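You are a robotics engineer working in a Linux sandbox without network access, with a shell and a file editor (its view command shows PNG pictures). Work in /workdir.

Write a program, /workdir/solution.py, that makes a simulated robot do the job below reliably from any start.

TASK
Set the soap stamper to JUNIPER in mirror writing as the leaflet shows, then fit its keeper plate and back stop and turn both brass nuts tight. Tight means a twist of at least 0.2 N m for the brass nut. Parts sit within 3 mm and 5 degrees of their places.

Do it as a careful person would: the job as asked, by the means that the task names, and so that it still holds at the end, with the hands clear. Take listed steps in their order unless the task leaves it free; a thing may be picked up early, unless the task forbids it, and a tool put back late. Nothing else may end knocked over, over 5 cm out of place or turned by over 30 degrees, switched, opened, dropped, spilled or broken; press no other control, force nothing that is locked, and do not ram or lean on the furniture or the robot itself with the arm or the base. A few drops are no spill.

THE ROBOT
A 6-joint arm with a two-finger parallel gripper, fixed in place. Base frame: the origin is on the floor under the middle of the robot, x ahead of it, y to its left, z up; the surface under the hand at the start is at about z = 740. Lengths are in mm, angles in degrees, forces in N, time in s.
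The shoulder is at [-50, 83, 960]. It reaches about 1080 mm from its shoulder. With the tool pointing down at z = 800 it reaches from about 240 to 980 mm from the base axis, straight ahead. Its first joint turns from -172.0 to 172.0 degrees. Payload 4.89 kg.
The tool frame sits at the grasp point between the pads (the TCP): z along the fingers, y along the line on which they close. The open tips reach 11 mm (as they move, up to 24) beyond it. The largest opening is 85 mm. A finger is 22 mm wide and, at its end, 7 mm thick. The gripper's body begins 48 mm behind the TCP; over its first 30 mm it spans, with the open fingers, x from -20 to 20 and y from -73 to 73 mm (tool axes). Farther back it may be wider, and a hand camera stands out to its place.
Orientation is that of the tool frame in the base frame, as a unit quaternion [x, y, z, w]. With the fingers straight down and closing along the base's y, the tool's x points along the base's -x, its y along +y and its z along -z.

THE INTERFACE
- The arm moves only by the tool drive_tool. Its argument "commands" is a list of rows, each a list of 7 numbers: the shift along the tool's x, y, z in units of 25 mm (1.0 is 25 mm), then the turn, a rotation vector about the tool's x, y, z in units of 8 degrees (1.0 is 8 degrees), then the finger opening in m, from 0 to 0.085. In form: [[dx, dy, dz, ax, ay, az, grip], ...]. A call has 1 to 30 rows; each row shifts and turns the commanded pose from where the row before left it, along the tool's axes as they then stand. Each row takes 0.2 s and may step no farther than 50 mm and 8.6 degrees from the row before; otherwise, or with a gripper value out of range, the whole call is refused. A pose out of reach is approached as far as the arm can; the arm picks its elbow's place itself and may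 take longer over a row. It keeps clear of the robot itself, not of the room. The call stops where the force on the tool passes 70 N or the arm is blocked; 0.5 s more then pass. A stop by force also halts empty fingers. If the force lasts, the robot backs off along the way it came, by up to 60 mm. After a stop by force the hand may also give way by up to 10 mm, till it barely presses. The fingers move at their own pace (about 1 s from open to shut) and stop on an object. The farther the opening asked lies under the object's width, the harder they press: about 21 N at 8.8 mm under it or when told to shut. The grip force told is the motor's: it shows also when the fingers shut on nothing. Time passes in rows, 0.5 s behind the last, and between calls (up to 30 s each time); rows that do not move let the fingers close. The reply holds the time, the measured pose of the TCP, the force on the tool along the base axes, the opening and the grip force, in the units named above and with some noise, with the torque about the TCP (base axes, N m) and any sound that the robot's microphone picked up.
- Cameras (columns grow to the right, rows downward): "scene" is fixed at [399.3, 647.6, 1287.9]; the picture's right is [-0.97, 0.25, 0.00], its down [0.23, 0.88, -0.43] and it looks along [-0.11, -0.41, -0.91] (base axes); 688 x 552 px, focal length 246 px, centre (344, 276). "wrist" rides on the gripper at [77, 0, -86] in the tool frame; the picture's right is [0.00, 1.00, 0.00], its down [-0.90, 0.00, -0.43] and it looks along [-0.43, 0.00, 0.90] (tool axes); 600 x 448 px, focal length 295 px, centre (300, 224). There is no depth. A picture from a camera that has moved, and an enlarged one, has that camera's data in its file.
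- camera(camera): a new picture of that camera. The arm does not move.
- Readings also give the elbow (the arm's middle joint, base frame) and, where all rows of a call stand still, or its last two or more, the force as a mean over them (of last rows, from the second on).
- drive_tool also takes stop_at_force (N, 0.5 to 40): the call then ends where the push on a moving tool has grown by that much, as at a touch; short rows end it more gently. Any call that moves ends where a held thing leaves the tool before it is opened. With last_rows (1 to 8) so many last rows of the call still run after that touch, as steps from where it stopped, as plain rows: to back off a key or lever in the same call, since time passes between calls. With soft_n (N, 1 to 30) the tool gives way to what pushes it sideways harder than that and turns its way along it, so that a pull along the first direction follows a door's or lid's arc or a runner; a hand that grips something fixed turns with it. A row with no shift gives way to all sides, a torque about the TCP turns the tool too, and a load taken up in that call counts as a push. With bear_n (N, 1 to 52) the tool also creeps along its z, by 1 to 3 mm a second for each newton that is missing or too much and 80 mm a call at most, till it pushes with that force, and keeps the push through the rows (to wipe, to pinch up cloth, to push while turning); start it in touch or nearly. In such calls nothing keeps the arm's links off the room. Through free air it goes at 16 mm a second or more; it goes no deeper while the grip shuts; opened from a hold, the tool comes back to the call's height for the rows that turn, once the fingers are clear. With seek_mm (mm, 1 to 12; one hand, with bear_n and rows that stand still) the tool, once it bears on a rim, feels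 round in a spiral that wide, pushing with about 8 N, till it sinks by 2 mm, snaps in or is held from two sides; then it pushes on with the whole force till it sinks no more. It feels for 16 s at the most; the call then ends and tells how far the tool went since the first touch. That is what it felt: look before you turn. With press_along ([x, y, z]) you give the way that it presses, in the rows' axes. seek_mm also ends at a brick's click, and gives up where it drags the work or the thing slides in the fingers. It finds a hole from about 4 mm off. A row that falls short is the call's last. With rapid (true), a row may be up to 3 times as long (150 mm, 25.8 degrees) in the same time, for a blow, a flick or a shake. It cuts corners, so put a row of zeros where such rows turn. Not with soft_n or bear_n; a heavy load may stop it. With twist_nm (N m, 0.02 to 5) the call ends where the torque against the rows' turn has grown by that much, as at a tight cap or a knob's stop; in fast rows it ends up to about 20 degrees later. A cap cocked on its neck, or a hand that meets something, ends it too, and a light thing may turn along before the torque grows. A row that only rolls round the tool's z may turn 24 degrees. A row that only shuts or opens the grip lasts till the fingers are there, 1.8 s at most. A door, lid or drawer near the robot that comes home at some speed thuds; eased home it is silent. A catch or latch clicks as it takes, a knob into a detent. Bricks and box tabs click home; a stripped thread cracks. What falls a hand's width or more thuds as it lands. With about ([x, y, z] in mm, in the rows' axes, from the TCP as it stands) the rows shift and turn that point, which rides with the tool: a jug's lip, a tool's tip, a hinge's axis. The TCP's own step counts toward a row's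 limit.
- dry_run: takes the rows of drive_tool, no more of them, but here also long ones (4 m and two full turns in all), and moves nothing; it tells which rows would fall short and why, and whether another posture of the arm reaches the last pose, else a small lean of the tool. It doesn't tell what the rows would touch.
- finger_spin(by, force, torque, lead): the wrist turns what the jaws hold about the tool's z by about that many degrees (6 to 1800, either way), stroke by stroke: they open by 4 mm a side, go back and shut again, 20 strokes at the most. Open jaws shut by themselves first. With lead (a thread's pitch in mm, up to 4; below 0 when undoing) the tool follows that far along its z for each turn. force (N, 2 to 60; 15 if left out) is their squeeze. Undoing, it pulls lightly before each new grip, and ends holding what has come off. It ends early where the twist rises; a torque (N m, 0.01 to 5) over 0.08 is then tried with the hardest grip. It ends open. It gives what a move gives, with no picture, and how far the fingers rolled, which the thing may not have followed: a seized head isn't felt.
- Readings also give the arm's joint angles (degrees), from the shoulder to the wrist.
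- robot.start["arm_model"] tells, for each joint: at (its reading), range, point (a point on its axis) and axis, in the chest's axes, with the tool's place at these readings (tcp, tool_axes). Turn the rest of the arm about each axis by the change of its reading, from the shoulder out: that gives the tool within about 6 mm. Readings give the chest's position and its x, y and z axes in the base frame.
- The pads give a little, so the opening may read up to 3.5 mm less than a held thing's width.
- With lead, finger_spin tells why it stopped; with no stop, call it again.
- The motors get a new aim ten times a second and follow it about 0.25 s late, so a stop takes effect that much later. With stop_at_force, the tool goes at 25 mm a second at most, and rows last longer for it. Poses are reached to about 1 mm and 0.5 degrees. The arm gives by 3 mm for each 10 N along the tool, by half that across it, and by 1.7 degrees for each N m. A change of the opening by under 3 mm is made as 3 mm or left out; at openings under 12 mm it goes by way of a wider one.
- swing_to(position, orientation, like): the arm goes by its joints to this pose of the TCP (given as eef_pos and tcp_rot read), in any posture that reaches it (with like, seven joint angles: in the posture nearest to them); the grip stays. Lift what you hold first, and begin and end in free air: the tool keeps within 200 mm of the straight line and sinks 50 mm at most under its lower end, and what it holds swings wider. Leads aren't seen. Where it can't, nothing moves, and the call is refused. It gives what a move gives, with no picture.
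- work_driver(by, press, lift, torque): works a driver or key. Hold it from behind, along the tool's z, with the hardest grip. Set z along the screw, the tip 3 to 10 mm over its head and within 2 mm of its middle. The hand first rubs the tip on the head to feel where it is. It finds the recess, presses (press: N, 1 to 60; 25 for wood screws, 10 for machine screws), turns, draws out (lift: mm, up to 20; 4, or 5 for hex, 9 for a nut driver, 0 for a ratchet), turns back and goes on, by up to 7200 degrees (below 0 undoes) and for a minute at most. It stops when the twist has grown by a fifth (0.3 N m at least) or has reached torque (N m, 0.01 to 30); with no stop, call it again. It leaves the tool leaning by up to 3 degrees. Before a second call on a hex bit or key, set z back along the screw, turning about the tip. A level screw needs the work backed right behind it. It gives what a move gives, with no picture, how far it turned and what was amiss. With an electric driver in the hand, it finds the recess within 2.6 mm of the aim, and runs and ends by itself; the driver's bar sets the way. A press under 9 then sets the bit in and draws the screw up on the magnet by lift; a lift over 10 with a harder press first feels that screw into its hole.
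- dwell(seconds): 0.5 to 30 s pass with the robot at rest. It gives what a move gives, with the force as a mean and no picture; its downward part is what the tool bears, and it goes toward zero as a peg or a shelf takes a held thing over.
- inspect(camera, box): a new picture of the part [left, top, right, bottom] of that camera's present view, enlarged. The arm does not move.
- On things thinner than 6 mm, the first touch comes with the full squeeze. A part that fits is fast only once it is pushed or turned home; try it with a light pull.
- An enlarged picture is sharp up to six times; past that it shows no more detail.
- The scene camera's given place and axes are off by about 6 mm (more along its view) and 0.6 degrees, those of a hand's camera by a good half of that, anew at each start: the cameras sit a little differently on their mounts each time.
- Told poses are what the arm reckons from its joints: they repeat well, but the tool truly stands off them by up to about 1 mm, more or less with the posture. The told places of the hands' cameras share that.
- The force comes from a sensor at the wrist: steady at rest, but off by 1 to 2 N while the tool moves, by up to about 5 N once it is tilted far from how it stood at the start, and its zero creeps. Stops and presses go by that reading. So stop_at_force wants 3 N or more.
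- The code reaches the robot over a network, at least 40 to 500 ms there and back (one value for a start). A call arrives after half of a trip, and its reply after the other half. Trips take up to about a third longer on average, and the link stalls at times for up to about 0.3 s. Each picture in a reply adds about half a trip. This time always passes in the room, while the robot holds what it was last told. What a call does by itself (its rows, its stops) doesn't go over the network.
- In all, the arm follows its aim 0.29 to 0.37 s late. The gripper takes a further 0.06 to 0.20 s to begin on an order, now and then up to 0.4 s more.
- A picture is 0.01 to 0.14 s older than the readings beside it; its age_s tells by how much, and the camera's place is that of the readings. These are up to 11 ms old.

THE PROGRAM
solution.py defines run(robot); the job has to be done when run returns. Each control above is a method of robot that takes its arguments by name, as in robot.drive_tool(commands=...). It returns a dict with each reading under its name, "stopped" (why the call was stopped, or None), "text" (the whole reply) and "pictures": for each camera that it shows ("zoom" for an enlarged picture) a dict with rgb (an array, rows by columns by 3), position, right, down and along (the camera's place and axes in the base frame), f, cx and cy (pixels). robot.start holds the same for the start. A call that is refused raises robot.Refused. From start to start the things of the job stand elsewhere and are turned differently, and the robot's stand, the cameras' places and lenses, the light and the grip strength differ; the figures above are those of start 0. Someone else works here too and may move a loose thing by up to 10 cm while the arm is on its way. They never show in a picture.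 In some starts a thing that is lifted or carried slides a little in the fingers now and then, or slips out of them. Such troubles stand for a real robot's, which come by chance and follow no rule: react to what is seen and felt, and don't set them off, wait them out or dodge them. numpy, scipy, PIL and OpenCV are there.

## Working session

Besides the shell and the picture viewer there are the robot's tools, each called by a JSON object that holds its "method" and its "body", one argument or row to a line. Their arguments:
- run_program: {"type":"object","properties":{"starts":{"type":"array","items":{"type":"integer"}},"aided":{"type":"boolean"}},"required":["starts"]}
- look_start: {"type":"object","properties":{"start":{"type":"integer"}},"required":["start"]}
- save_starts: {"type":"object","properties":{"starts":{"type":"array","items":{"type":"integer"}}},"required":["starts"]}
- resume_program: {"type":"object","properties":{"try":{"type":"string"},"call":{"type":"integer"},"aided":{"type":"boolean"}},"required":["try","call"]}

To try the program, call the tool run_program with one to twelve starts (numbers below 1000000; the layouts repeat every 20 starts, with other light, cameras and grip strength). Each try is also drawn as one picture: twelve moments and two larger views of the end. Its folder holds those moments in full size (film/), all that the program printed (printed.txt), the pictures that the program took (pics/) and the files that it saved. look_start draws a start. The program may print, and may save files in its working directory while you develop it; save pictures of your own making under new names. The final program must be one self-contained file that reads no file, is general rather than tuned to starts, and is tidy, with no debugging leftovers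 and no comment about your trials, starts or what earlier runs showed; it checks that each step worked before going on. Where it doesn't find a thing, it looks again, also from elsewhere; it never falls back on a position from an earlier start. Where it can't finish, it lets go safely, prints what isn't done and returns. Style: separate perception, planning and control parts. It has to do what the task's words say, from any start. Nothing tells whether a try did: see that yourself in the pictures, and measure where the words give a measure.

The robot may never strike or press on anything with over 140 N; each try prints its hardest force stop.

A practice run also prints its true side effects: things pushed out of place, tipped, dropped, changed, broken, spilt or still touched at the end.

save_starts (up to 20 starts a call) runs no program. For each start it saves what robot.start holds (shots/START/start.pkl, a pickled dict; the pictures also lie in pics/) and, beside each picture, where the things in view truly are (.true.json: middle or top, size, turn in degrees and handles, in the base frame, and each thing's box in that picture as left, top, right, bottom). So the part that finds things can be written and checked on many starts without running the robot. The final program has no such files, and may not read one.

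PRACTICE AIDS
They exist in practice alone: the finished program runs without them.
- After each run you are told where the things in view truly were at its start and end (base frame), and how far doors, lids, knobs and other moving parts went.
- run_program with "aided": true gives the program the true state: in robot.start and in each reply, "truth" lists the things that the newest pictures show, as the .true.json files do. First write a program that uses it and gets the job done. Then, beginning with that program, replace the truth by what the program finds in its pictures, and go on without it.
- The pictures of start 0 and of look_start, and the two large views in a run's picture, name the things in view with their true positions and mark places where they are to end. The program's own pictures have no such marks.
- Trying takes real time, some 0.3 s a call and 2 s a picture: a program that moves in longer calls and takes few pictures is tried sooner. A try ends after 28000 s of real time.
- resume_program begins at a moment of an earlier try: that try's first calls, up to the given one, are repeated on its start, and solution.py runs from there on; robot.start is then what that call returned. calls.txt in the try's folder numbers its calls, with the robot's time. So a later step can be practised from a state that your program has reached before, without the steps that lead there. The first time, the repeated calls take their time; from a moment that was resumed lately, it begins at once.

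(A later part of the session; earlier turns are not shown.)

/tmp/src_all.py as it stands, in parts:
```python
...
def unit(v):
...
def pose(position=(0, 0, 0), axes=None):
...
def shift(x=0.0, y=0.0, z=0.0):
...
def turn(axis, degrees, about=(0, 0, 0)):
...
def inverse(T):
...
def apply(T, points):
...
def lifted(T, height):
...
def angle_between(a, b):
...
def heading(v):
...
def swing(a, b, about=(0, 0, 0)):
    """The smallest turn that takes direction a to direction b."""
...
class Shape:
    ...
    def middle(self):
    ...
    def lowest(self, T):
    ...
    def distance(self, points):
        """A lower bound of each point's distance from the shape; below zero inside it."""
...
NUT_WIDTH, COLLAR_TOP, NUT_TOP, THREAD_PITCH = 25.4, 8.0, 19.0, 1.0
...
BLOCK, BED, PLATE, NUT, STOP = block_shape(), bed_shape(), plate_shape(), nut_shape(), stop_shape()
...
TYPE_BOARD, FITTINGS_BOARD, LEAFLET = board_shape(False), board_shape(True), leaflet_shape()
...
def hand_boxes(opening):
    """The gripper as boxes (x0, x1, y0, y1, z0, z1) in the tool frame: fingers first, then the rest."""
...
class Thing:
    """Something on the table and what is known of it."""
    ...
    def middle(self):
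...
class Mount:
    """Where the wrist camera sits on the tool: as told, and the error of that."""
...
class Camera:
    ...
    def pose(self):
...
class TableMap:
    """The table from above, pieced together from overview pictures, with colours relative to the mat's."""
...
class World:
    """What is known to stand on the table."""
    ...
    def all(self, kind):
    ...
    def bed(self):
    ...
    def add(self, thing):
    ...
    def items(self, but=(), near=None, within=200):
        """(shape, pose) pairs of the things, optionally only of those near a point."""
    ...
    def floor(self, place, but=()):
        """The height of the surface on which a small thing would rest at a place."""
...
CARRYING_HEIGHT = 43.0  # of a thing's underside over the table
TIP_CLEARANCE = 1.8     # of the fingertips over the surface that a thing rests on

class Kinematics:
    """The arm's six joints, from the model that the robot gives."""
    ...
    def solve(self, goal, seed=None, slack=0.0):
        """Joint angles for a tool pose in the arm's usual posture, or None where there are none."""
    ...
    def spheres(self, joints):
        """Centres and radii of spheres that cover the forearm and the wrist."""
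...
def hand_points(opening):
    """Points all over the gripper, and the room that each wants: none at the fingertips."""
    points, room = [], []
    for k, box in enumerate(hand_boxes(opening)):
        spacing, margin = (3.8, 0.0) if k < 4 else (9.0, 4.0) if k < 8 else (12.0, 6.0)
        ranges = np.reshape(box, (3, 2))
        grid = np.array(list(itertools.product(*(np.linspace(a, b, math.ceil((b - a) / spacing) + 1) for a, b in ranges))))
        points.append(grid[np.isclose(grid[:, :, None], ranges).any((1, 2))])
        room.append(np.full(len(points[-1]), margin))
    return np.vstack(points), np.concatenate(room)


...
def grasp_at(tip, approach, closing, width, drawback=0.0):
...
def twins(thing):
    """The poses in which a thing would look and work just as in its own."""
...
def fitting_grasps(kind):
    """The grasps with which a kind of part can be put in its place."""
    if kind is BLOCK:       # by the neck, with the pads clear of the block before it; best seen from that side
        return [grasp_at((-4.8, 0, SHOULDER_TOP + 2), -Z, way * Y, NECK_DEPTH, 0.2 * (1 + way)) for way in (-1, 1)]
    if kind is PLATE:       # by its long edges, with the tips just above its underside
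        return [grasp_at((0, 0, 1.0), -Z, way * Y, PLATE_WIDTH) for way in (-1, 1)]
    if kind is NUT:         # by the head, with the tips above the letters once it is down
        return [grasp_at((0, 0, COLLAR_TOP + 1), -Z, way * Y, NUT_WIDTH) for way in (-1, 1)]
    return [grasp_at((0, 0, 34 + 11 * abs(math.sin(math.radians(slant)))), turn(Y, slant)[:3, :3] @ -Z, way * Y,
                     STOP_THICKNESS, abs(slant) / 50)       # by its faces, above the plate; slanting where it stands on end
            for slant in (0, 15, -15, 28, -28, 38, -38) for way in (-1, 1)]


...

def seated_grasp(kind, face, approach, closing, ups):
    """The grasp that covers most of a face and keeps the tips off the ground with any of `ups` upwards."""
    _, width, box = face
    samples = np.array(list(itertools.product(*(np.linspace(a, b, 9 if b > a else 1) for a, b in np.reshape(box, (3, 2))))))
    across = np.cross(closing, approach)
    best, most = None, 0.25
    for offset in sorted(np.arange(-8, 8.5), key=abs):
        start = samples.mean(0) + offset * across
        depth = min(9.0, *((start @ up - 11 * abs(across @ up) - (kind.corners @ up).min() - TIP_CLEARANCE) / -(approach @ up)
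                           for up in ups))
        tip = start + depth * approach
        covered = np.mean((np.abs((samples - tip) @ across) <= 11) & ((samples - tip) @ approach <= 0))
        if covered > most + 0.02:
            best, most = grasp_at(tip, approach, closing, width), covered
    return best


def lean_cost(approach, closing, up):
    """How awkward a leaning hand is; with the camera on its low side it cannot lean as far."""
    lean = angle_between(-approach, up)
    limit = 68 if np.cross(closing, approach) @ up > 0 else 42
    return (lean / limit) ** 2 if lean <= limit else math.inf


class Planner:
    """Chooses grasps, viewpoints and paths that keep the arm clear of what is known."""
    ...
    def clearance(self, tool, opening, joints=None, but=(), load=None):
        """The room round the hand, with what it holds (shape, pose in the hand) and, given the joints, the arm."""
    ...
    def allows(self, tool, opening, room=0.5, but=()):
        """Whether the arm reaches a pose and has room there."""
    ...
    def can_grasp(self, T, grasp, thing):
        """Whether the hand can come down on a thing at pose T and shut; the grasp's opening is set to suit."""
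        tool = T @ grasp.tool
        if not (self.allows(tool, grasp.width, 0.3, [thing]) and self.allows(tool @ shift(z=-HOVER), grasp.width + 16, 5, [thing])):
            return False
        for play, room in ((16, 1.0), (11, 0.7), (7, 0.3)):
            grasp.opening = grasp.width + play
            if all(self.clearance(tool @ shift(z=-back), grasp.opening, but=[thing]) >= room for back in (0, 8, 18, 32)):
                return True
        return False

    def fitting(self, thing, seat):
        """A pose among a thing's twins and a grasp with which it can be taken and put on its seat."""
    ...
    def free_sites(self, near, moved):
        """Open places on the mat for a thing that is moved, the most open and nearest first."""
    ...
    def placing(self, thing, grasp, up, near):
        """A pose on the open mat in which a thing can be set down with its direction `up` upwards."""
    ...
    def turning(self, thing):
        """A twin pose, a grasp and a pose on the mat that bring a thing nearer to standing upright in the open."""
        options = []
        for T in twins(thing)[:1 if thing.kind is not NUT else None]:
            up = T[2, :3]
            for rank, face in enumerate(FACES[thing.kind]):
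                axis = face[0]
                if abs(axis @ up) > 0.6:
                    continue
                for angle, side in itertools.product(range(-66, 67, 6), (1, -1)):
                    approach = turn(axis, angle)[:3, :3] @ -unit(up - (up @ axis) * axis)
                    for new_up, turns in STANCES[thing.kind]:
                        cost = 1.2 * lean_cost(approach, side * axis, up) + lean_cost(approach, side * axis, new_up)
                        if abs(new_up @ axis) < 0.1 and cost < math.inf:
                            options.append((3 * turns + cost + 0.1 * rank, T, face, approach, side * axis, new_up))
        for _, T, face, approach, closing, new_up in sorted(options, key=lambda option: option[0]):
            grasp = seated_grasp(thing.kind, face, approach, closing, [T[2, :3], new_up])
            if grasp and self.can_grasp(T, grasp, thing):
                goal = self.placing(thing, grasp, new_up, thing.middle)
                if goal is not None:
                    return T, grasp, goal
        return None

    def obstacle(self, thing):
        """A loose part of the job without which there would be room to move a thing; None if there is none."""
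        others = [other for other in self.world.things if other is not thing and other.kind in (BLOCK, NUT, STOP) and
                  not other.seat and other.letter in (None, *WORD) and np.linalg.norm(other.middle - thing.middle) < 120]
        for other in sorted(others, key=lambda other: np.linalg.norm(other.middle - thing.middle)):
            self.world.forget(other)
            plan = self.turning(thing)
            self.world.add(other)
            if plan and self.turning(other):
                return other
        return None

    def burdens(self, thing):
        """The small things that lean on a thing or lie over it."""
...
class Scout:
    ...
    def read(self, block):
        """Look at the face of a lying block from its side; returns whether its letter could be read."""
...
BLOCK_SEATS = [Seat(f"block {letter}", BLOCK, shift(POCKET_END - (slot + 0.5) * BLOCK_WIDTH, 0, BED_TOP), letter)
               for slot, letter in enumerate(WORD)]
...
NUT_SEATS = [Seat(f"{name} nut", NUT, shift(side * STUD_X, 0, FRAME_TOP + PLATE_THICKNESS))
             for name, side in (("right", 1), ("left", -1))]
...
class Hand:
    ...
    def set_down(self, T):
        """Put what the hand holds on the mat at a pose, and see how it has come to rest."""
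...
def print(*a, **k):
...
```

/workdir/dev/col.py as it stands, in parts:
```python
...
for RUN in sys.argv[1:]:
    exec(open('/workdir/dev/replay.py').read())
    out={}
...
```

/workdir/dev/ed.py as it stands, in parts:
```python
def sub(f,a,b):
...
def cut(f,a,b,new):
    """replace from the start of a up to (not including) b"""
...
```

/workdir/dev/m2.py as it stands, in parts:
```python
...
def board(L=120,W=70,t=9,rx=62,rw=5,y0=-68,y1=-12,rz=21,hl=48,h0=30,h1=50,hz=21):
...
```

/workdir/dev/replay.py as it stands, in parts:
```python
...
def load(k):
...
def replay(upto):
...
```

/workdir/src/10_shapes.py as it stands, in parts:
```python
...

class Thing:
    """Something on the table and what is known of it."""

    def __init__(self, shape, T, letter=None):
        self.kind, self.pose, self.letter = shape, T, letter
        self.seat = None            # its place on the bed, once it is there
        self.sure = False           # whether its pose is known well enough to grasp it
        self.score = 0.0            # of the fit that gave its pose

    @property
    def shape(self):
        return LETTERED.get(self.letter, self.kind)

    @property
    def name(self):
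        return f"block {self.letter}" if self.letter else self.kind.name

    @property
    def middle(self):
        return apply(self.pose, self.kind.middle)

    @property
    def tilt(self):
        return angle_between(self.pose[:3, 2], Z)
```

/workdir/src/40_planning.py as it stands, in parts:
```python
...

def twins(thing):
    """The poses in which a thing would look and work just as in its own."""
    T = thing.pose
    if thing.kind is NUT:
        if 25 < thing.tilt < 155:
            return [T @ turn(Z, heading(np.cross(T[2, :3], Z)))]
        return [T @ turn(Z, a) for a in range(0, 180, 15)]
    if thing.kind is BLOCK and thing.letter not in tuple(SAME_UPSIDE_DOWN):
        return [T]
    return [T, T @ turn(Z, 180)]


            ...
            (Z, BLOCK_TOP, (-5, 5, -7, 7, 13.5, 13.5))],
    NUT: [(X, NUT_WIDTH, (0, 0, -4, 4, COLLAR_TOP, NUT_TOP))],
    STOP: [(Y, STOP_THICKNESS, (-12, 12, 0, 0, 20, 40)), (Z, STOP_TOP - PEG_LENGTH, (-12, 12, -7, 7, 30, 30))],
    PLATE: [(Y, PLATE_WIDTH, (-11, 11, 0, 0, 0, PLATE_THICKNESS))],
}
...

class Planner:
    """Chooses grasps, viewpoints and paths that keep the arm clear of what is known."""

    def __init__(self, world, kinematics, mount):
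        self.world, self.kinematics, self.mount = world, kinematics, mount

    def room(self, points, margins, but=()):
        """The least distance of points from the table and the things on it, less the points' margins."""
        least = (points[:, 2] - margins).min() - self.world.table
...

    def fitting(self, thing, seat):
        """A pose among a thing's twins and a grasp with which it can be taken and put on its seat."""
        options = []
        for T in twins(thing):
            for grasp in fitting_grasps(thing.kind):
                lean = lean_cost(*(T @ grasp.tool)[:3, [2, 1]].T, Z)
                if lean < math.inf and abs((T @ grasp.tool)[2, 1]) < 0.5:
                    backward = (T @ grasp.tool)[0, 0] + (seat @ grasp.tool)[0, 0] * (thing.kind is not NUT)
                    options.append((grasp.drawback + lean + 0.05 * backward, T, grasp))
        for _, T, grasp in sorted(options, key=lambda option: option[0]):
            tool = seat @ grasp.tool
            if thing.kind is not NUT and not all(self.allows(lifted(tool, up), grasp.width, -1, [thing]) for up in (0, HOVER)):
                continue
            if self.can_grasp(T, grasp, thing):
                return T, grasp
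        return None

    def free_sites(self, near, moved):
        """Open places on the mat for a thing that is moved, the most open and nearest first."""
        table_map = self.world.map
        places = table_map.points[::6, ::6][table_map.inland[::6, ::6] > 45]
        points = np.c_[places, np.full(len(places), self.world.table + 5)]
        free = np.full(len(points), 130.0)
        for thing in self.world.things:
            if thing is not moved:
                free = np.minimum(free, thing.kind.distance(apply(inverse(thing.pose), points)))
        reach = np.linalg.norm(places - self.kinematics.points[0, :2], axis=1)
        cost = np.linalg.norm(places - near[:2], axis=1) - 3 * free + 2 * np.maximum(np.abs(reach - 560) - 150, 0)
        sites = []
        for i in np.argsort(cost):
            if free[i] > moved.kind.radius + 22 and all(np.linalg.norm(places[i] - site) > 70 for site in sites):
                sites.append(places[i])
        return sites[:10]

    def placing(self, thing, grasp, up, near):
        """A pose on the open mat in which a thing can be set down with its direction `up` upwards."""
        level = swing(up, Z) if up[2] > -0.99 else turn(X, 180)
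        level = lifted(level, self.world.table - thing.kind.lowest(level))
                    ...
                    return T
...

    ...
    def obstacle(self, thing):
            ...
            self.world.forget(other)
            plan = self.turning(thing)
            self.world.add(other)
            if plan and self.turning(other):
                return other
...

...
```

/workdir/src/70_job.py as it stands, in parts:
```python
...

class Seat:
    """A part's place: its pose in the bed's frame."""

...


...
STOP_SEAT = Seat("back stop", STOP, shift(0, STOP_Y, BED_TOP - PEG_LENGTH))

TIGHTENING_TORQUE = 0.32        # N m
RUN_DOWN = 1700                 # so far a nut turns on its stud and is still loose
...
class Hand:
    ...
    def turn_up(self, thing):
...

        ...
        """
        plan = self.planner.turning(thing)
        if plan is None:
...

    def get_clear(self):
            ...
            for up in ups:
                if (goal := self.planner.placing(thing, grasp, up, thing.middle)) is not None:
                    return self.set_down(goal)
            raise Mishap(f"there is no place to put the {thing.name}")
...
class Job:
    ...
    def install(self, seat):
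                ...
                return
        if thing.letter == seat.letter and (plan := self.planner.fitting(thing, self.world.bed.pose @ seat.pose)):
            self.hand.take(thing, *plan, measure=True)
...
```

View /tmp/a.png

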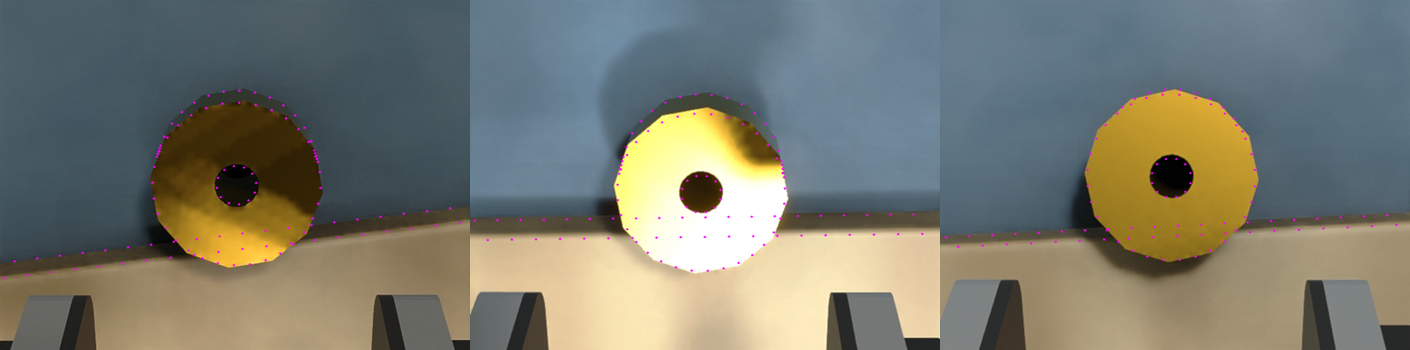

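```bash
cd /workdir
cat > /tmp/e.py <<'EOF'
exec(open('/workdir/dev/ed.py').read())
sub('40','''    """Points all over the gripper, and the room that each wants: none at the fingertips."""
    points, room = [], []
    for k, box in enumerate(hand_boxes(opening)):
        spacing, margin = (3.8, 0.0) if k < 4 else (9.0, 4.0) if k < 8 else (12.0, 6.0)
        ranges = np.reshape(box, (3, 2))
''','''    """Points all over the gripper, and the room that each wants; the fingertips want some only sideways."""
    points, room = [], []
    for k, box in enumerate(hand_boxes(opening)):
        spacing, margin = (3.8, 0.0) if k < 4 else (9.0, 4.0) if k < 8 else (12.0, 6.0)
        ranges = np.reshape(box, (3, 2)) + (0 if margin else np.outer((1, 1, 0), (-STRAY, STRAY)))
''')
sub('40','''TIP_CLEARANCE = 1.8 ''','''STRAY = 1.1             # of the fingertips from the line along which they are to come down
TIP_CLEARANCE = 1.8 ''')
sub('40','''        return [grasp_at((0, 0, COLLAR_TOP + 1), -Z, way * Y, NUT_WIDTH) for way in (-1, 1)]''',
'''        return [grasp_at((0, 0, COLLAR_TOP + up), -Z, way * Y, NUT_WIDTH, up / 10) for up in (1, 3.5) for way in (-1, 1)]''')
cut('40','def seated_grasp(','def lean_cost','''def face_grasps(kind, face, approach, closing, ups, cover):
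    """Grasps that cover a share of a face, the firmest first, with the tips off the ground whichever of `ups` is up."""
    _, width, box = face
    samples = np.array(list(itertools.product(*(np.linspace(a, b, 9 if b > a else 1) for a, b in np.reshape(box, (3, 2))))))
    across, tips = np.cross(closing, approach), []
    for offset in (0, 2, -2, 4, -4, 7, -7, 10, -10):
        start = samples.mean(0) + offset * across
        heights = [start @ up - 11 * abs(across @ up) - (kind.corners @ up).min() - TIP_CLEARANCE for up in ups]
        deepest = min(9.0, *(height / -(approach @ up) for height, up in zip(heights, ups)))
        for depth in deepest - np.array([0, 3, 6, 8.5]):
            tip = start + depth * approach
            covered = np.mean((np.abs((samples - tip) @ across) <= 11) & ((samples - tip) @ approach <= 0))
            if covered >= cover:
                tips.append((abs(offset) / 100 - covered - depth / 100, tip))
    return [grasp_at(tip, approach, closing, width) for _, tip in sorted(tips, key=lambda item: item[0])]


''')
sub('40','''        for play, room in ((16, 1.0), (11, 0.7), (7, 0.3)):
            grasp.opening = grasp.width + play
            if all(self.clearance(tool @ shift(z=-back), grasp.opening, but=[thing]) >= room for back in (0, 8, 18, 32)):''','''        for play in (16, 11, 7):
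            grasp.opening = grasp.width + play
            if all(self.clearance(tool @ shift(z=-back), grasp.opening, but=[thing]) >= 0.3 for back in (0, 8, 18, 32)):''')
cut('40','''        for _, T, face, approach, closing, new_up in sorted(options''','''    def obstacle(''','''        options.sort(key=lambda option: option[0])
        for cover, (_, T, face, approach, closing, new_up) in itertools.product((0.5, 0.2), options):
            grasps = face_grasps(thing.kind, face, approach, closing, [T[2, :3], new_up], cover)
            if grasps and self.kinematics.solve(T @ grasps[0].tool) is not None:
                grasp = next((grasp for grasp in grasps if self.can_grasp(T, grasp, thing)), None)
                if grasp and (goal := self.placing(thing, grasp, new_up, thing.middle)) is not None:
                    return T, grasp, goal
        return None

''')
EOF
python /tmp/e.py && cat > /tmp/t.py <<'EOF'
import time
for RUN,k,name in (('016_start44',79,(560,476)),('016_start52',82,(716,736)),('016_start49',380,(603,-180)),('016_start41',280,(595,-232))):
    OLD=True; exec(open('/workdir/dev/replay.py').read())
    J=replay(k); S=[(t.kind.name,t.pose,t.letter,t.seat is not None) for t in J.world.things]; table=J.world.table; mp=J.world.map; mount=J.eyes.mount
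    import pickle; pickle.dump((S,table,{k:v for k,v in vars(mp).items()},mount.told,load(0)),open(f'/tmp/w_{RUN}.pkl','wb'))
EOF
python /tmp/t.py >/dev/null 2>&1; cat > dev/plan.py <<'EOF'
"""exec: source + world(RUN) from /tmp/w_RUN.pkl + solve(): the job at planner level"""
import sys,os,glob,pickle,time
_src=''.join(open(f).read() for f in sorted(glob.glob('/workdir/src/*.py'))); open('/tmp/src_all.py','w').write(_src); exec(compile(_src,'/tmp/src_all.py','exec'))
np.set_printoptions(precision=1,suppress=True,linewidth=200)
K={k.name:k for k in (BLOCK,NUT,STOP,PLATE,BED,TYPE_BOARD,FITTINGS_BOARD,LEAFLET)}
def world(RUN):
    S,table,mp,told,start=pickle.load(open(f'/workdir/dev/w_{RUN}.pkl','rb'))
    w=World(table); w.map=TableMap.__new__(TableMap); vars(w.map).update(mp)
    for n,T,l,s in S: t=w.add(Thing(K[n],T,l)); t.seat=s or None
    return w,Planner(w,Kinematics(start),Mount(told))
def bring(P,thing,seat,log):
    w=P.world
    def turn_up(t):
        plan=P.turning(t)
        if plan is None:
            o=P.obstacle(t)
            log.append('obst' if o else 'STUCK')
            return bool(o) and turn_up(o)
        T,g,goal=plan; log.append(f"turn(l{angle_between((T@g.tool)[:3,2],-Z):.0f},w{g.width:.0f},o{g.opening-g.width:.0f})"); t.pose=goal; return True
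    for _ in range(7):
        if any(turn_up(o) for o in P.burdens(thing)): continue
        if P.fitting(thing,w.bed.pose@seat.pose): thing.pose=w.bed.pose@seat.pose; thing.seat=seat; return True
        if not turn_up(thing): return False
    return False
EOF
mv /tmp/w_016*.pkl dev/; cat > /tmp/t.py <<'EOF'
exec(open('/workdir/dev/plan.py').read())
for RUN,xy,seat in (('016_start44',(560,476),BLOCK_SEATS[0]),('016_start52',(716,736),BLOCK_SEATS[1]),('016_start49',(603,-180),NUT_SEATS[1]),('016_start41',(595,-232),NUT_SEATS[1])):
    w,P=world(RUN); t=min(w.things,key=lambda t:np.linalg.norm(t.middle[:2]-xy)); log=[]; t0=time.time()
    if t.kind is BLOCK: t.letter=seat.letter
    print(RUN,bring(P,t,seat,log),log,round(time.time()-t0,1))
EOF
python /tmp/t.py
```

```text
016_start44 False ['turn(l0,w24,o7)', 'turn(l0,w24,o16)', 'turn(l0,w24,o16)', 'turn(l0,w24,o16)', 'turn(l0,w24,o16)', 'turn(l0,w24,o16)', 'turn(l0,w24,o16)'] 1.6
016_start52 False ['turn(l18,w27,o7)', 'turn(l0,w24,o16)', 'turn(l0,w24,o16)', 'turn(l0,w24,o16)', 'turn(l0,w24,o16)', 'turn(l0,w24,o16)', 'turn(l0,w24,o16)'] 1.7
016_start49 True [] 0.1
016_start41 True [] 0.1
```

```bash
cd /workdir && cat > /tmp/e.py <<'EOF'
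exec(open('/workdir/dev/ed.py').read())
cut('40','def face_grasps(','def lean_cost','''def face_grasps(kind, face, approach, closing, ups, firmness):
    """Grasps on a face with the tips off the ground whichever of `ups` is up, the firmest first.

    They cover at least `firmness` times as much of the face as the best of them.
    """
    _, width, box = face
    samples = np.array(list(itertools.product(*(np.linspace(a, b, 9 if b > a else 1) for a, b in np.reshape(box, (3, 2))))))
    across, tips = np.cross(closing, approach), []
    for offset in (0, 2, -2, 4, -4, 7, -7, 10, -10):
        start = samples.mean(0) + offset * across
        heights = [start @ up - 11 * abs(across @ up) - (kind.corners @ up).min() - TIP_CLEARANCE for up in ups]
        deepest = min(9.0, *(height / -(approach @ up) for height, up in zip(heights, ups)))
        for short in (0, 3, 6, 8.5):
            tip = start + (deepest - short) * approach
            covered = np.mean((np.abs((samples - tip) @ across) <= 11) & ((samples - tip) @ approach <= 0))
            tips.append((covered - (abs(offset) + short) / 200, tip))
    tips.sort(key=lambda item: -item[0])
    return [grasp_at(tip, approach, closing, width) for covered, tip in tips if covered > max(0.18, firmness * tips[0][0])]


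''')
sub('40','''        for cover, (_, T, face, approach, closing, new_up) in itertools.product((0.5, 0.2), options):
            grasps = face_grasps(thing.kind, face, approach, closing, [T[2, :3], new_up], cover)''','''        for firmness, (_, T, face, approach, closing, new_up) in itertools.product((0.75, 0), options):
            grasps = face_grasps(thing.kind, face, approach, closing, [T[2, :3], new_up], firmness)''')
EOF
python /tmp/e.py; python /tmp/t.py
cat > dev/rand.py <<'EOF'
"""rand.py first count: random scenes at planner level"""
exec(open('/workdir/dev/plan.py').read())
def touching(w,t,gap):
    for o in w.things:
        if o is t or np.linalg.norm(o.middle-t.middle)>o.kind.radius+t.kind.radius+2: continue
        pts=apply(lifted(t.pose,0.6+gap),t.kind.points)
        if o.kind.distance(apply(inverse(o.pose),pts)).min()<gap: return True
        if o.kind in SMALL and t.kind.distance(apply(inverse(t.pose),apply(o.pose,o.kind.points))).min()<gap: return True
    return False
def toss(w,rng,kind,letter,board,xr,yr,rests,p):
    while True:
        R=turn(Z,rng.uniform(0,360))@rests[rng.choice(len(rests),p=p)]@turn(Z,180*rng.integers(2))
        m=apply(board.pose,(rng.uniform(*xr),rng.uniform(*yr),0))
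        T=shift(*(m-apply(R,kind.middle))[:2])@R; f=w.floor(apply(T,kind.middle))
        T=lifted(T,f-kind.lowest(T)); t=Thing(kind,T,letter)
        if abs(w.floor(t.middle+(3,3,0))-f)+abs(w.floor(t.middle-(3,3,0))-f)<1 and not touching(w,t,0.3): return w.add(t)
def scene(seed):
    rng=np.random.default_rng(seed)
    w,P=world(['016_start44','016_start52','016_start49','016_start41'][seed%4])
    w.things=[t for t in w.things if t.kind in (BED,LEAFLET,TYPE_BOARD,FITTINGS_BOARD) or t.letter in ('A','L','T')]
    tb,fb=w.one(TYPE_BOARD),w.one(FITTINGS_BOARD)
    if tb.pose[0,1]<0: tb.pose=tb.pose@turn(Z,180)
    w.add(Thing(PLATE,fb.pose@shift(0,-40,RACK_TOP)))
    if rng.random()<.4: w.add(Thing(STOP,fb.pose@shift(0,40,RACK_TOP-PEG_LENGTH)))
    else: toss(w,rng,STOP,None,fb,(-90,170),(-110,70),RESTS[STOP][:3],(.55,.35,.1))
    for k in range(2): toss(w,rng,NUT,None,fb,(-150,170),(-110,80),RESTS[NUT],(.6,.3,.1))
    for l in WORD: toss(w,rng,BLOCK,l,tb,(-150,130),(-110,50),RESTS[BLOCK],(.55,.25,.1,.1))
    for t in w.things: t.seat=None
    return w,P
if __name__=='__main__':
  a,n=map(int,sys.argv[1:3]); turns=0
  for seed in range(a,a+n):
    w,P=scene(seed); t0=time.time()
    for seat in (*BLOCK_SEATS,PLATE_SEAT,*NUT_SEATS,STOP_SEAT):
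        t=next(t for t in w.all(seat.kind) if not t.seat and t.letter==seat.letter); log=[]; start=t.pose
        ok=bring(P,t,seat,log); turns+=len(log)
        if not ok:
            print(seed,seat.name,t.middle,f'tilt {t.tilt:.0f}',log[:3],'near',[(o.name,round(float(o.kind.distance(apply(inverse(o.pose),apply(t.pose,t.kind.points))).min()))) for o in w.things if o is not t and o.kind.distance(apply(inverse(o.pose),apply(t.pose,t.kind.points))).min()<25],f'{time.time()-t0:.0f}s',flush=True)
            t.pose=w.bed.pose@seat.pose; t.seat=seat
  print('turns per scene',turns/n)
EOF
(OMP_NUM_THREADS=1 timeout 500 python dev/rand.py 0 30 > /tmp/r1.txt 2>&1 & OMP_NUM_THREADS=1 timeout 500 python dev/rand.py 30 30 > /tmp/r2.txt 2>&1; wait; cat /tmp/r1.txt /tmp/r2.txt | cut -c1-200)
```

```text
016_start44 True ['turn(l6,w24,o11)', 'turn(l30,w24,o16)'] 1.4
016_start52 True ['turn(l18,w27,o7)', 'turn(l30,w24,o16)'] 1.5
016_start49 True [] 0.1
016_start41 True [] 0.1
2 block R [390.  624.  746.4] tilt 90 ['turn(l0,w24,o16)', 'turn(l0,w24,o16)', 'turn(l0,w24,o16)'] near [] 3s
5 block U [486.  528.  746.2] tilt 90 ['turn(l0,w24,o16)', 'turn(l0,w24,o16)', 'turn(l0,w24,o16)'] near [] 2s
6 block N [390.  624.  751.4] tilt 90 ['turn(l0,w14,o16)', 'turn(l0,w14,o16)', 'turn(l0,w14,o16)'] near [] 2s
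9 block E [486.  552.  746.2] tilt 90 ['turn(l0,w24,o16)', 'turn(l0,w24,o16)', 'turn(l0,w24,o16)'] near [] 4s
12 block J [678.  336.  746.5] tilt 90 ['turn(l0,w24,o16)', 'turn(l0,w24,o16)', 'turn(l0,w24,o16)'] near [] 2s
17 block J [486.  552.  746.2] tilt 90 ['turn(l0,w24,o16)', 'turn(l0,w24,o16)', 'turn(l0,w24,o16)'] near [] 2s
17 block E [486.  552.  746.2] tilt 90 ['turn(l0,w24,o16)', 'turn(l0,w24,o16)', 'turn(l0,w24,o16)'] near [] 5s
21 back stop [765.8 -25.2 755.2] tilt 90 ['STUCK'] near [('fittings board', 0)] 4s
24 block R [438.  600.  751.5] tilt 90 ['turn(l0,w14,o16)', 'turn(l0,w14,o16)', 'turn(l0,w14,o16)'] near [] 4s
27 left nut [555.6  40.7 752.4] tilt 90 ['STUCK'] near [('bed', 1), ('fittings board', 9)] 9s
29 block U [486.  576.  751.2] tilt 90 ['turn(l0,w14,o16)', 'turn(l0,w14,o16)', 'turn(l0,w14,o16)'] near [] 3s
turns per scene 9.866666666666667
32 block U [414.  600.  746.5] tilt 90 ['turn(l0,w24,o16)', 'turn(l0,w24,o16)', 'turn(l0,w24,o16)'] near [] 2s
32 block R [438.  576.  746.5] tilt 90 ['turn(l0,w24,o16)', 'turn(l0,w24,o16)', 'turn(l0,w24,o16)'] near [] 5s
34 block U [390.  600.  746.4] tilt 90 ['turn(l0,w24,o7)', 'turn(l0,w24,o16)', 'turn(l0,w24,o16)'] near [] 2s
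34 right nut [774.  -48.  752.3] tilt 90 ['turn(l0,w25,o16)', 'turn(l0,w25,o16)', 'turn(l0,w25,o16)'] near [] 5s
35 left nut [ 798.  -168.   752.4] tilt 90 ['turn(l24,w25,o16)', 'turn(l0,w25,o16)', 'turn(l0,w25,o16)'] near [] 2s
37 block E [486.  576.  751.2] tilt 90 ['turn(l0,w14,o16)', 'turn(l0,w14,o16)', 'turn(l0,w14,o16)'] near [] 4s
37 block R [486.  552.  746.2] tilt 90 ['turn(l0,w24,o16)', 'turn(l0,w24,o16)', 'turn(l0,w24,o16)'] near [] 6s
38 block N [390.  648.  746.4] tilt 90 ['turn(l0,w24,o7)', 'turn(l0,w24,o16)', 'turn(l0,w24,o16)'] near [] 2s
40 block P [438.  600.  746.5] tilt 90 ['turn(l0,w24,o16)', 'turn(l0,w24,o16)', 'turn(l0,w24,o16)'] near [] 3s
41 block E [486.  552.  746.2] tilt 90 ['turn(l0,w24,o16)', 'turn(l0,w24,o16)', 'turn(l0,w24,o16)'] near [] 4s
42 back stop [774.  -48.  784.4] tilt 90 ['turn(l6,w40,o7)', 'turn(l24,w40,o16)', 'turn(l0,w14,o16)'] near [] 9s
48 block I [697.6 673.3 753.2] tilt 0 ['STUCK'] near [('type board', 1)] 5s
53 block I [486.  552.  746.2] tilt 90 ['turn(l0,w24,o7)', 'turn(l0,w24,o16)', 'turn(l0,w24,o16)'] near [] 3s
59 right nut [ 774.  -144.   752.4] tilt 90 ['turn(l0,w25,o16)', 'turn(l0,w25,o16)', 'turn(l0,w25,o16)'] near [] 5s
59 back stop [ 774.  -144.   784.5] tilt 90 ['turn(l0,w14,o16)', 'turn(l0,w14,o16)', 'turn(l0,w14,o16)'] near [] 6s
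turns per scene 9.666666666666666
```

```bash
cd /workdir && cat > /tmp/e.py <<'EOF'
exec(open('/workdir/dev/ed.py').read())
cut('40','    def placing(','    def obstacle(','''    def placings(self, thing, grasp, up):
        """Poses on the open mat in which a thing can be set down with its direction `up` upwards."""
        level = swing(up, Z) if up[2] > -0.99 else turn(X, 180)
        level = lifted(level, self.world.table - thing.kind.lowest(level))
        tool, middle = level @ grasp.tool, apply(level, thing.kind.middle)
        spare = apply(tool, hand_points(round(grasp.width))[0])[:, 2].min() - self.world.table - 0.1
        for site in self.free_sites(thing):
            outward = heading(site - self.kinematics.points[0, :2])
            for aside in (0, 45, -45, 90, -90, 135, -135, 180):
                spin = turn(Z, outward + 180 + aside - heading(tool[:3, 0] * np.sign(tool[2, 0] + 0.1)), middle)
                T = shift(*(site - middle[:2])) @ spin @ level
                there = T @ grasp.tool
                if (self.allows(there, grasp.width, min(0.3, spare), [thing]) and
                        all(self.allows(step, grasp.width + 16, 1, [thing]) for step in (there @ shift(z=-HOVER), lifted(there, 40)))):
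                    yield T

    def ways_to_move(self, thing, at, below=math.inf, firmnesses=(0.75, 0)):
        """The ways to take a thing at a pose and leave it needing fewer turns than `below`, the best first.

        Each is the number of those turns, a twin pose, a grasp and the direction to set upwards.
        """
        options = []
        for T, (rank, face) in itertools.product(twins(thing, at)[:None if thing.kind is NUT else 1], enumerate(FACES[thing.kind])):
            up, axis = T[2, :3], face[0]
            for angle, side in itertools.product(range(-66, 67, 6), (1, -1)) if abs(axis @ up) < 0.6 else ():
                approach = turn(axis, angle)[:3, :3] @ -unit(up - (up @ axis) * axis)
                for new_up, turns in STANCES[thing.kind]:
                    cost = 1.2 * lean_cost(approach, side * axis, up) + lean_cost(approach, side * axis, new_up)
                    if abs(new_up @ axis) < 0.1 and cost < math.inf and turns < below:
                        options.append((3 * turns + cost + 0.1 * rank, turns, T, face, approach, side * axis, new_up))
        options.sort(key=lambda option: option[0])
        for firmness, (_, turns, T, face, approach, closing, new_up) in itertools.product(firmnesses, options):
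            grasps = face_grasps(thing.kind, face, approach, closing, [T[2, :3], new_up], firmness)
            if grasps and self.kinematics.solve(T @ grasps[0].tool) is not None:
                if grasp := next((grasp for grasp in grasps if self.can_grasp(T, grasp, thing)), None):
                    yield turns, T, grasp, new_up

    def turning(self, thing):
        """A twin pose, a grasp and a pose on the mat that bring a thing nearer to standing upright in the open."""
        for turns, T, grasp, up in self.ways_to_move(thing, thing.pose):
            for goal in itertools.islice(self.placings(thing, grasp, up), 10):
                if turns < 1 or any(self.ways_to_move(thing, goal, turns, [0.75])):
                    return T, grasp, goal
        return None

''')
sub('40','''def twins(thing):
    """The poses in which a thing would look and work just as in its own."""
    T = thing.pose
    if thing.kind is NUT:
        if 25 < thing.tilt < 155:''','''def twins(thing, T):
    """The poses in which a thing would look and work just as in pose T."""
    if thing.kind is NUT:
        if abs(T[2, 2]) < 0.9:''')
sub('40','for T in twins(thing):','for T in twins(thing, thing.pose):')
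sub('40','def free_sites(self, near, moved):','def free_sites(self, moved):')
sub('40','np.linalg.norm(places - near[:2], axis=1)','np.linalg.norm(places - moved.middle[:2], axis=1)')
sub('70','''                if (goal := self.planner.placing(thing, grasp, up, thing.middle)) is not None:
                    return self.set_down(goal)''','''                for goal in self.planner.placings(thing, grasp, up):
                    return self.set_down(goal)''')
EOF
python /tmp/e.py; (OMP_NUM_THREADS=1 timeout 550 python dev/rand.py 0 40 > /tmp/r1.txt 2>&1 & OMP_NUM_THREADS=1 timeout 550 python dev/rand.py 40 40 > /tmp/r2.txt 2>&1; wait; cat /tmp/r1.txt /tmp/r2.txt | cut -c1-200)
```

```text
2 block R [390.  624.  746.4] tilt 90 ['turn(l0,w24,o16)', 'turn(l0,w24,o16)', 'turn(l0,w24,o16)'] near [] 3s
5 block U [486.  528.  746.2] tilt 90 ['turn(l0,w24,o16)', 'turn(l0,w24,o16)', 'turn(l0,w24,o16)'] near [] 2s
6 block N [390.  624.  751.4] tilt 90 ['turn(l0,w14,o16)', 'turn(l0,w14,o16)', 'turn(l0,w14,o16)'] near [] 2s
9 block E [486.  552.  746.2] tilt 90 ['turn(l0,w24,o16)', 'turn(l0,w24,o16)', 'turn(l0,w24,o16)'] near [] 4s
12 block J [678.  336.  746.5] tilt 90 ['turn(l0,w24,o16)', 'turn(l0,w24,o16)', 'turn(l0,w24,o16)'] near [] 2s
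17 block J [486.  552.  746.2] tilt 90 ['turn(l0,w24,o16)', 'turn(l0,w24,o16)', 'turn(l0,w24,o16)'] near [] 2s
17 block E [486.  552.  746.2] tilt 90 ['turn(l0,w24,o16)', 'turn(l0,w24,o16)', 'turn(l0,w24,o16)'] near [] 5s
21 back stop [765.8 -25.2 755.2] tilt 90 ['STUCK'] near [('fittings board', 0)] 4s
24 block R [438.  600.  751.5] tilt 90 ['turn(l0,w14,o16)', 'turn(l0,w14,o16)', 'turn(l0,w14,o16)'] near [] 4s
27 left nut [555.6  40.7 752.4] tilt 90 ['STUCK'] near [('bed', 1), ('fittings board', 9)] 8s
29 block U [486.  576.  751.2] tilt 90 ['turn(l0,w14,o16)', 'turn(l0,w14,o16)', 'turn(l0,w14,o16)'] near [] 3s
32 block U [414.  600.  746.5] tilt 90 ['turn(l0,w24,o16)', 'turn(l0,w24,o16)', 'turn(l0,w24,o16)'] near [] 2s
32 block R [438.  576.  746.5] tilt 90 ['turn(l0,w24,o16)', 'turn(l0,w24,o16)', 'turn(l0,w24,o16)'] near [] 5s
34 block U [390.  600.  746.4] tilt 90 ['turn(l0,w24,o7)', 'turn(l0,w24,o16)', 'turn(l0,w24,o16)'] near [] 2s
34 right nut [774.  -48.  752.3] tilt 90 ['turn(l0,w25,o16)', 'turn(l0,w25,o16)', 'turn(l0,w25,o16)'] near [] 5s
37 block E [486.  576.  751.2] tilt 90 ['turn(l0,w14,o16)', 'turn(l0,w14,o16)', 'turn(l0,w14,o16)'] near [] 5s
37 block R [486.  552.  746.2] tilt 90 ['turn(l0,w24,o16)', 'turn(l0,w24,o16)', 'turn(l0,w24,o16)'] near [] 7s
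38 block N [390.  648.  746.4] tilt 90 ['turn(l0,w24,o7)', 'turn(l0,w24,o16)', 'turn(l0,w24,o16)'] near [] 2s
turns per scene 10.2
40 block P [438.  600.  746.5] tilt 90 ['turn(l0,w24,o16)', 'turn(l0,w24,o16)', 'turn(l0,w24,o16)'] near [] 3s
41 block E [486.  552.  746.2] tilt 90 ['turn(l0,w24,o16)', 'turn(l0,w24,o16)', 'turn(l0,w24,o16)'] near [] 4s
42 back stop [774.  -48.  784.4] tilt 90 ['turn(l6,w40,o7)', 'turn(l24,w40,o16)', 'turn(l0,w14,o16)'] near [] 8s
48 block I [697.6 673.3 753.2] tilt 0 ['STUCK'] near [('type board', 1)] 4s
53 block I [486.  552.  746.2] tilt 90 ['turn(l0,w24,o7)', 'turn(l0,w24,o16)', 'turn(l0,w24,o16)'] near [] 3s
59 right nut [ 774.  -144.   752.4] tilt 90 ['turn(l0,w25,o16)', 'turn(l0,w25,o16)', 'turn(l0,w25,o16)'] near [] 4s
59 back stop [ 774.  -144.   784.5] tilt 90 ['turn(l0,w14,o16)', 'turn(l0,w14,o16)', 'turn(l0,w14,o16)'] near [] 6s
61 block I [486.  552.  746.2] tilt 90 ['turn(l0,w24,o16)', 'turn(l0,w24,o16)', 'turn(l0,w24,o16)'] near [] 7s
62 back stop [774.  -48.  784.4] tilt 90 ['turn(l24,w40,o16)', 'turn(l0,w14,o16)', 'turn(l0,w14,o16)'] near [] 2s
63 right nut [ 774.  -144.   752.4] tilt 90 ['turn(l0,w25,o16)', 'turn(l0,w25,o16)', 'turn(l0,w25,o16)'] near [] 5s
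64 block E [438.  600.  746.5] tilt 90 ['turn(l0,w24,o16)', 'turn(l0,w24,o16)', 'turn(l0,w24,o16)'] near [] 2s
68 block J [438.  600.  746.5] tilt 90 ['turn(l0,w24,o16)', 'turn(l0,w24,o16)', 'turn(l0,w24,o16)'] near [] 2s
70 block U [462.  552.  751.4] tilt 90 ['turn(l0,w14,o11)', 'turn(l0,w14,o16)', 'turn(l0,w14,o16)'] near [] 3s
70 block N [462.  552.  746.4] tilt 90 ['turn(l0,w24,o16)', 'turn(l0,w24,o16)', 'turn(l0,w24,o16)'] near [] 5s
76 block P [438.  576.  751.5] tilt 90 ['turn(l0,w14,o16)', 'turn(l0,w14,o16)', 'turn(l0,w14,o16)'] near [] 8s
78 block I [390.  600.  746.4] tilt 90 ['turn(l0,w24,o11)', 'turn(l0,w24,o16)', 'turn(l0,w24,o16)'] near [] 2s
79 back stop [ 774.  -144.   784.5] tilt 90 ['turn(l24,w40,o7)', 'turn(l0,w14,o16)', 'turn(l0,w14,o16)'] near [] 2s
turns per scene 9.5
```

```bash
cd /workdir && cat > /tmp/t.py <<'EOF'
__name__='x'
exec(open('/workdir/dev/rand.py').read())
for seed,l in ((12,'J'),(6,'N')):
    w,P=scene(seed); t=next(t for t in w.things if t.letter==l)
    T,g,goal=P.turning(t); t.pose=goal; print(t.middle,t.pose[:3,2])
    for turns,T,g,up in itertools.islice(P.ways_to_move(t,t.pose),5):
        tool=T@g.tool
        level=swing(up,Z); level=lifted(level,w.table-t.kind.lowest(level)); pts,m=hand_points(round(g.width)); z=apply(level@g.tool,pts)[:,2]-w.table-m
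        print(turns,'lean',angle_between(tool[:3,2],-Z).__round__(),'camz',tool[2,0].round(2),up,len(list(itertools.islice(P.placings(t,g,up),3))),z.min().round(2),pts[z.argmin()])
EOF
python /tmp/t.py
```

```text
[678.  336.  746.5] [0.9 0.5 0. ]
0 lean 24 camz -0.41 [0. 0. 1.] 0 -0.82 [-55. -15. -83.]
1 lean 0 camz 0.0 [1. 0. 0.] 3 1.8 [-12.1 -20.6  24.1]
1 lean 0 camz -0.0 [1. 0. 0.] 3 1.8 [-12.1 -20.6  24.1]
1 lean 6 camz 0.1 [1. 0. 0.] 3 1.69 [-12.1 -20.6  24.1]
1 lean 6 camz 0.1 [1. 0. 0.] 3 1.69 [-12.1 -20.6  24.1]
[390.  624.  751.4] [-0.9  0.5  0. ]
0 lean 24 camz -0.41 [0. 0. 1.] 0 -0.3 [-55. -15. -83.]
0 lean 30 camz -0.5 [0. 0. 1.] 3 1.73 [-12.1 -15.6  24.5]
0 lean 60 camz 0.87 [0. 0. 1.] 3 1.63 [ 12.1 -15.6  24.5]
0 lean 66 camz 0.91 [0. 0. 1.] 3 1.35 [ 12.1 -15.6  24.5]
0 lean 54 camz 0.81 [0. 0. 1.] 3 3.87 [ 12.1 -15.6  24.5]
```

```bash
cd /workdir && cat > /tmp/e.py <<'EOF'
exec(open('/workdir/dev/ed.py').read())
cut('40','    def ways_to_move(','    def obstacle(','''    def turning(self, thing, start, below=math.inf):
        """A way to bring a thing at a pose nearer to standing upright in the open, with fewer than `below` turns left.

        It is a twin pose, a grasp and a pose on the mat from which the rest can be done; None if there is none.
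        """
        options = []
        for T in twins(thing, start)[:None if thing.kind is NUT else 1]:
            for rank, face in enumerate(FACES[thing.kind]):
                options += [(cost + 0.1 * rank, T, face, *rest) for cost, *rest in slants(thing.kind, face[0], T[2, :3], below)]
        options.sort(key=lambda option: option[0])
        for firmness, (_, T, face, approach, closing, up, turns) in itertools.product((0.75, 0), options):
            grasps = face_grasps(thing.kind, face, approach, closing, [T[2, :3], up], firmness)
            if not grasps or self.kinematics.solve(T @ grasps[0].tool) is None:
                continue
            grasp = next((grasp for grasp in grasps if self.can_grasp(T, grasp, thing)), None)
            for goal in itertools.islice(self.placings(thing, grasp, up), 8) if grasp else ():
                if turns < 1 or self.turning(thing, goal, turns):
                    return T, grasp, goal
        return None

''')
sub('40','''class Planner:''','''def slants(kind, axis, up, below):
    """The ways to turn a thing about the axis on which the fingers shut, so that fewer than `below` turns are left.

    Each is a cost, the approach and closing directions, the direction that ends upwards and the turns left.
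    """
    if abs(axis @ up) > 0.6:
        return
    for angle, side, (new_up, turns) in itertools.product(range(-66, 67, 6), (1, -1), STANCES[kind]):
        if turns < below and abs(new_up @ axis) < 0.1:
            approach = turn(axis, angle)[:3, :3] @ -unit(up - (up @ axis) * axis)
            cost = 3 * turns + 1.2 * lean_cost(approach, side * axis, up) + lean_cost(approach, side * axis, new_up)
            if cost < math.inf:
                yield cost, approach, side * axis, new_up, turns


class Planner:''')
sub('40','''            plan = self.turning(thing)
            self.world.add(other)
            if plan and self.turning(other):''','''            plan = self.turning(thing, thing.pose)
            self.world.add(other)
            if plan and self.turning(other, other.pose):''')
sub('40','''        spare = apply(tool, hand_points(round(grasp.width))[0])[:, 2].min() - self.world.table - 0.1
        for site in self.free_sites(thing):''','''        points, margins = hand_points(round(grasp.width))
        spare = (apply(tool, points)[:, 2] - margins).min() - self.world.table - 0.1
        for site in self.free_sites(thing) if spare > -1.5 else ():''')
sub('70','plan = self.planner.turning(thing)','plan = self.planner.turning(thing, thing.pose)')
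EOF
python /tmp/e.py; sed -i 's/P.turning(t)/P.turning(t,t.pose)/' dev/plan.py; (OMP_NUM_THREADS=1 timeout 550 python dev/rand.py 0 50 > /tmp/r1.txt 2>&1 & OMP_NUM_THREADS=1 timeout 550 python dev/rand.py 50 50 > /tmp/r2.txt 2>&1; wait; cat /tmp/r1.txt /tmp/r2.txt | cut -c1-200)
```

```text
21 back stop [765.8 -25.2 755.2] tilt 90 ['STUCK'] near [('fittings board', 0)] 3s
27 left nut [555.6  40.7 752.4] tilt 90 ['STUCK'] near [('bed', 1), ('fittings board', 9)] 8s
42 back stop [774.  -48.  784.4] tilt 90 ['turn(l6,w40,o7)', 'turn(l24,w40,o16)', 'turn(l0,w14,o16)'] near [] 9s
48 block I [697.6 673.3 753.2] tilt 0 ['STUCK'] near [('type board', 1)] 4s
turns per scene 7.62
59 back stop [ 774.  -144.   784.5] tilt 90 ['turn(l0,w14,o16)', 'turn(l0,w14,o16)', 'turn(l0,w14,o16)'] near [] 4s
62 back stop [774.  -48.  784.4] tilt 90 ['turn(l24,w40,o16)', 'turn(l0,w14,o16)', 'turn(l0,w14,o16)'] near [] 2s
79 back stop [ 774.  -144.   784.5] tilt 90 ['turn(l24,w40,o7)', 'turn(l0,w14,o16)', 'turn(l0,w14,o16)'] near [] 2s
86 back stop [774.  -48.  784.4] tilt 90 ['turn(l24,w40,o16)', 'turn(l0,w14,o16)', 'turn(l0,w14,o16)'] near [] 8s
turns per scene 8.02
```

```bash
cd /workdir && cat > /tmp/e.py <<'EOF'
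exec(open('/workdir/dev/ed.py').read())
s=open('/workdir/src/70_job.py').read()
a,b=s.index('class Seat:'),s.index('TIGHTENING_TORQUE =')
seats=s[a:b]; open('/workdir/src/70_job.py','w').write(s[:a]+s[b:])
sub('10','class Thing:',seats+'\nclass Thing:')
sub('40','''    def fitting(self, thing, seat):
        """A pose among a thing's twins and a grasp with which it can be taken and put on its seat."""
        options = []
        for T in twins(thing, thing.pose):''','''    def fitting(self, thing, start, seat):
        """A twin of a thing's pose and a grasp with which it can be taken from there and put on a seat."""
        options, seat = [], self.world.bed.pose @ seat.pose
        for T in twins(thing, start):''')
sub('40','''                if turns < 1 or self.turning(thing, goal, turns):
''','''                on_end = thing.kind is STOP and turns == 1      # a slanting grasp takes it to its seat from there
                if turns < 1 or (self.fitting(thing, goal, STOP_SEAT) if on_end else self.turning(thing, goal, turns)):
''')
sub('70','self.planner.fitting(thing, self.world.bed.pose @ seat.pose)','self.planner.fitting(thing, thing.pose, seat)')
EOF
python /tmp/e.py; sed -i 's/P.fitting(thing,w.bed.pose@seat.pose)/P.fitting(thing,thing.pose,seat)/' dev/plan.py; for s in 42 59 62 79 86; do python dev/rand.py $s 1 | cut -c1-150; done
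cat > /tmp/t.py <<'EOF'
__name__='x'
exec(open('/workdir/dev/rand.py').read())
from PIL import Image
ims=[]
for seed,xy in ((21,(765.8,-25.2)),(27,(555.6,40.7)),(48,(697.6,673.3))):
    w,P=scene(seed); im=np.full((400,400,3),255,np.uint8)
    for t in w.things:
        for _,_,c in t.kind.solids:
            p=(apply(t.pose,c)[:,:2]-xy)*2+200
            cv2.polylines(im,[cv2.convexHull(p[:,::-1].round().astype(np.int32))],True,(0,0,0) if t.kind in SMALL else (200,100,0))
        if t.letter: cv2.putText(im,t.letter,tuple(((t.middle[:2]-xy)*2+200)[::-1].astype(int).tolist()),0,0.5,(255,0,0))
    ims.append(im)
Image.fromarray(np.hstack(ims)).save('/tmp/a.png')
EOF
python /tmp/t.py
```

```text
turns per scene 9.0
turns per scene 8.0
turns per scene 5.0
turns per scene 6.0
turns per scene 14.0
```

View /tmp/a.png

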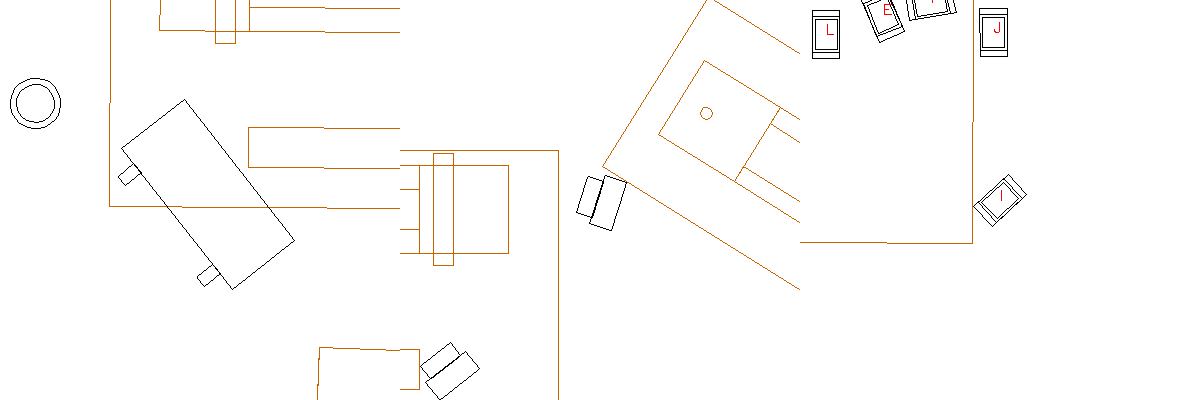

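```bash
cd /workdir && cat > /tmp/e.py <<'EOF'
exec(open('/workdir/dev/ed.py').read())
sub('40','''    NUT: [(X, NUT_WIDTH, (0, 0, -4, 4, COLLAR_TOP, NUT_TOP))],
    STOP: [(Y, STOP_THICKNESS, (-12, 12, 0, 0, 20, 40)), (Z, STOP_TOP - PEG_LENGTH, (-12, 12, -7, 7, 30, 30))],
''','''    NUT: [(X, NUT_WIDTH, (0, 0, -4, 4, COLLAR_TOP, NUT_TOP)), (Z, NUT_TOP, (-7, 7, -7, 7, 9.5, 9.5))],
    STOP: [(Y, STOP_THICKNESS, (-12, 12, 0, 0, 20, 40)),
           *((Z, STOP_TOP - PEG_LENGTH, (x - 12, x + 12, -7, 7, 30, 30)) for x in (0, 12, -12))],
''')
EOF
python /tmp/e.py; for s in 21 27; do python dev/rand.py $s 1 | cut -c1-150; done
cat > /tmp/t.py <<'EOF'
__name__='x'
exec(open('/workdir/dev/rand.py').read())
w,P=scene(48); t=next(t for t in w.things if t.letter=='I')
for T in twins(t,t.pose):
  for g in fitting_grasps(BLOCK):
    tool=T@g.tool; j=P.kinematics.solve(tool,slack=30); print(tool[:3,0],j,P.clearance(tool,18,but=[t]), j is not None and P.room(*P.kinematics.spheres(j),[t]))
print([(x.name,x.middle) for x in w.things if x.kind not in SMALL])
EOF
python /tmp/t.py
```

```text
turns per scene 9.0
turns per scene 11.0
[-0.7 -0.7  0. ] None 6.579581779088084 False
[0.7 0.7 0. ] None 6.579581779088084 False
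[0.7 0.7 0. ] [ 38.2  81.6   8.5  90.1  90.  175. ] 6.579535764994329 99.9989246042872
[-0.7 -0.7  0. ] [38.2 81.7  8.3 90.  90.  -5. ] 6.579535764994329 99.99839865411599
[('leaflet', array([940.5, 334.2, 839.3])), ('bed', array([648.2, 208.7, 761.7])), ('type board', array([649.1, 540. , 744.2])), ('fittings board', array([654.2,  13.5, 750.2])), ('keeper plate', array([614.3,  15.5, 763.8]))]
```

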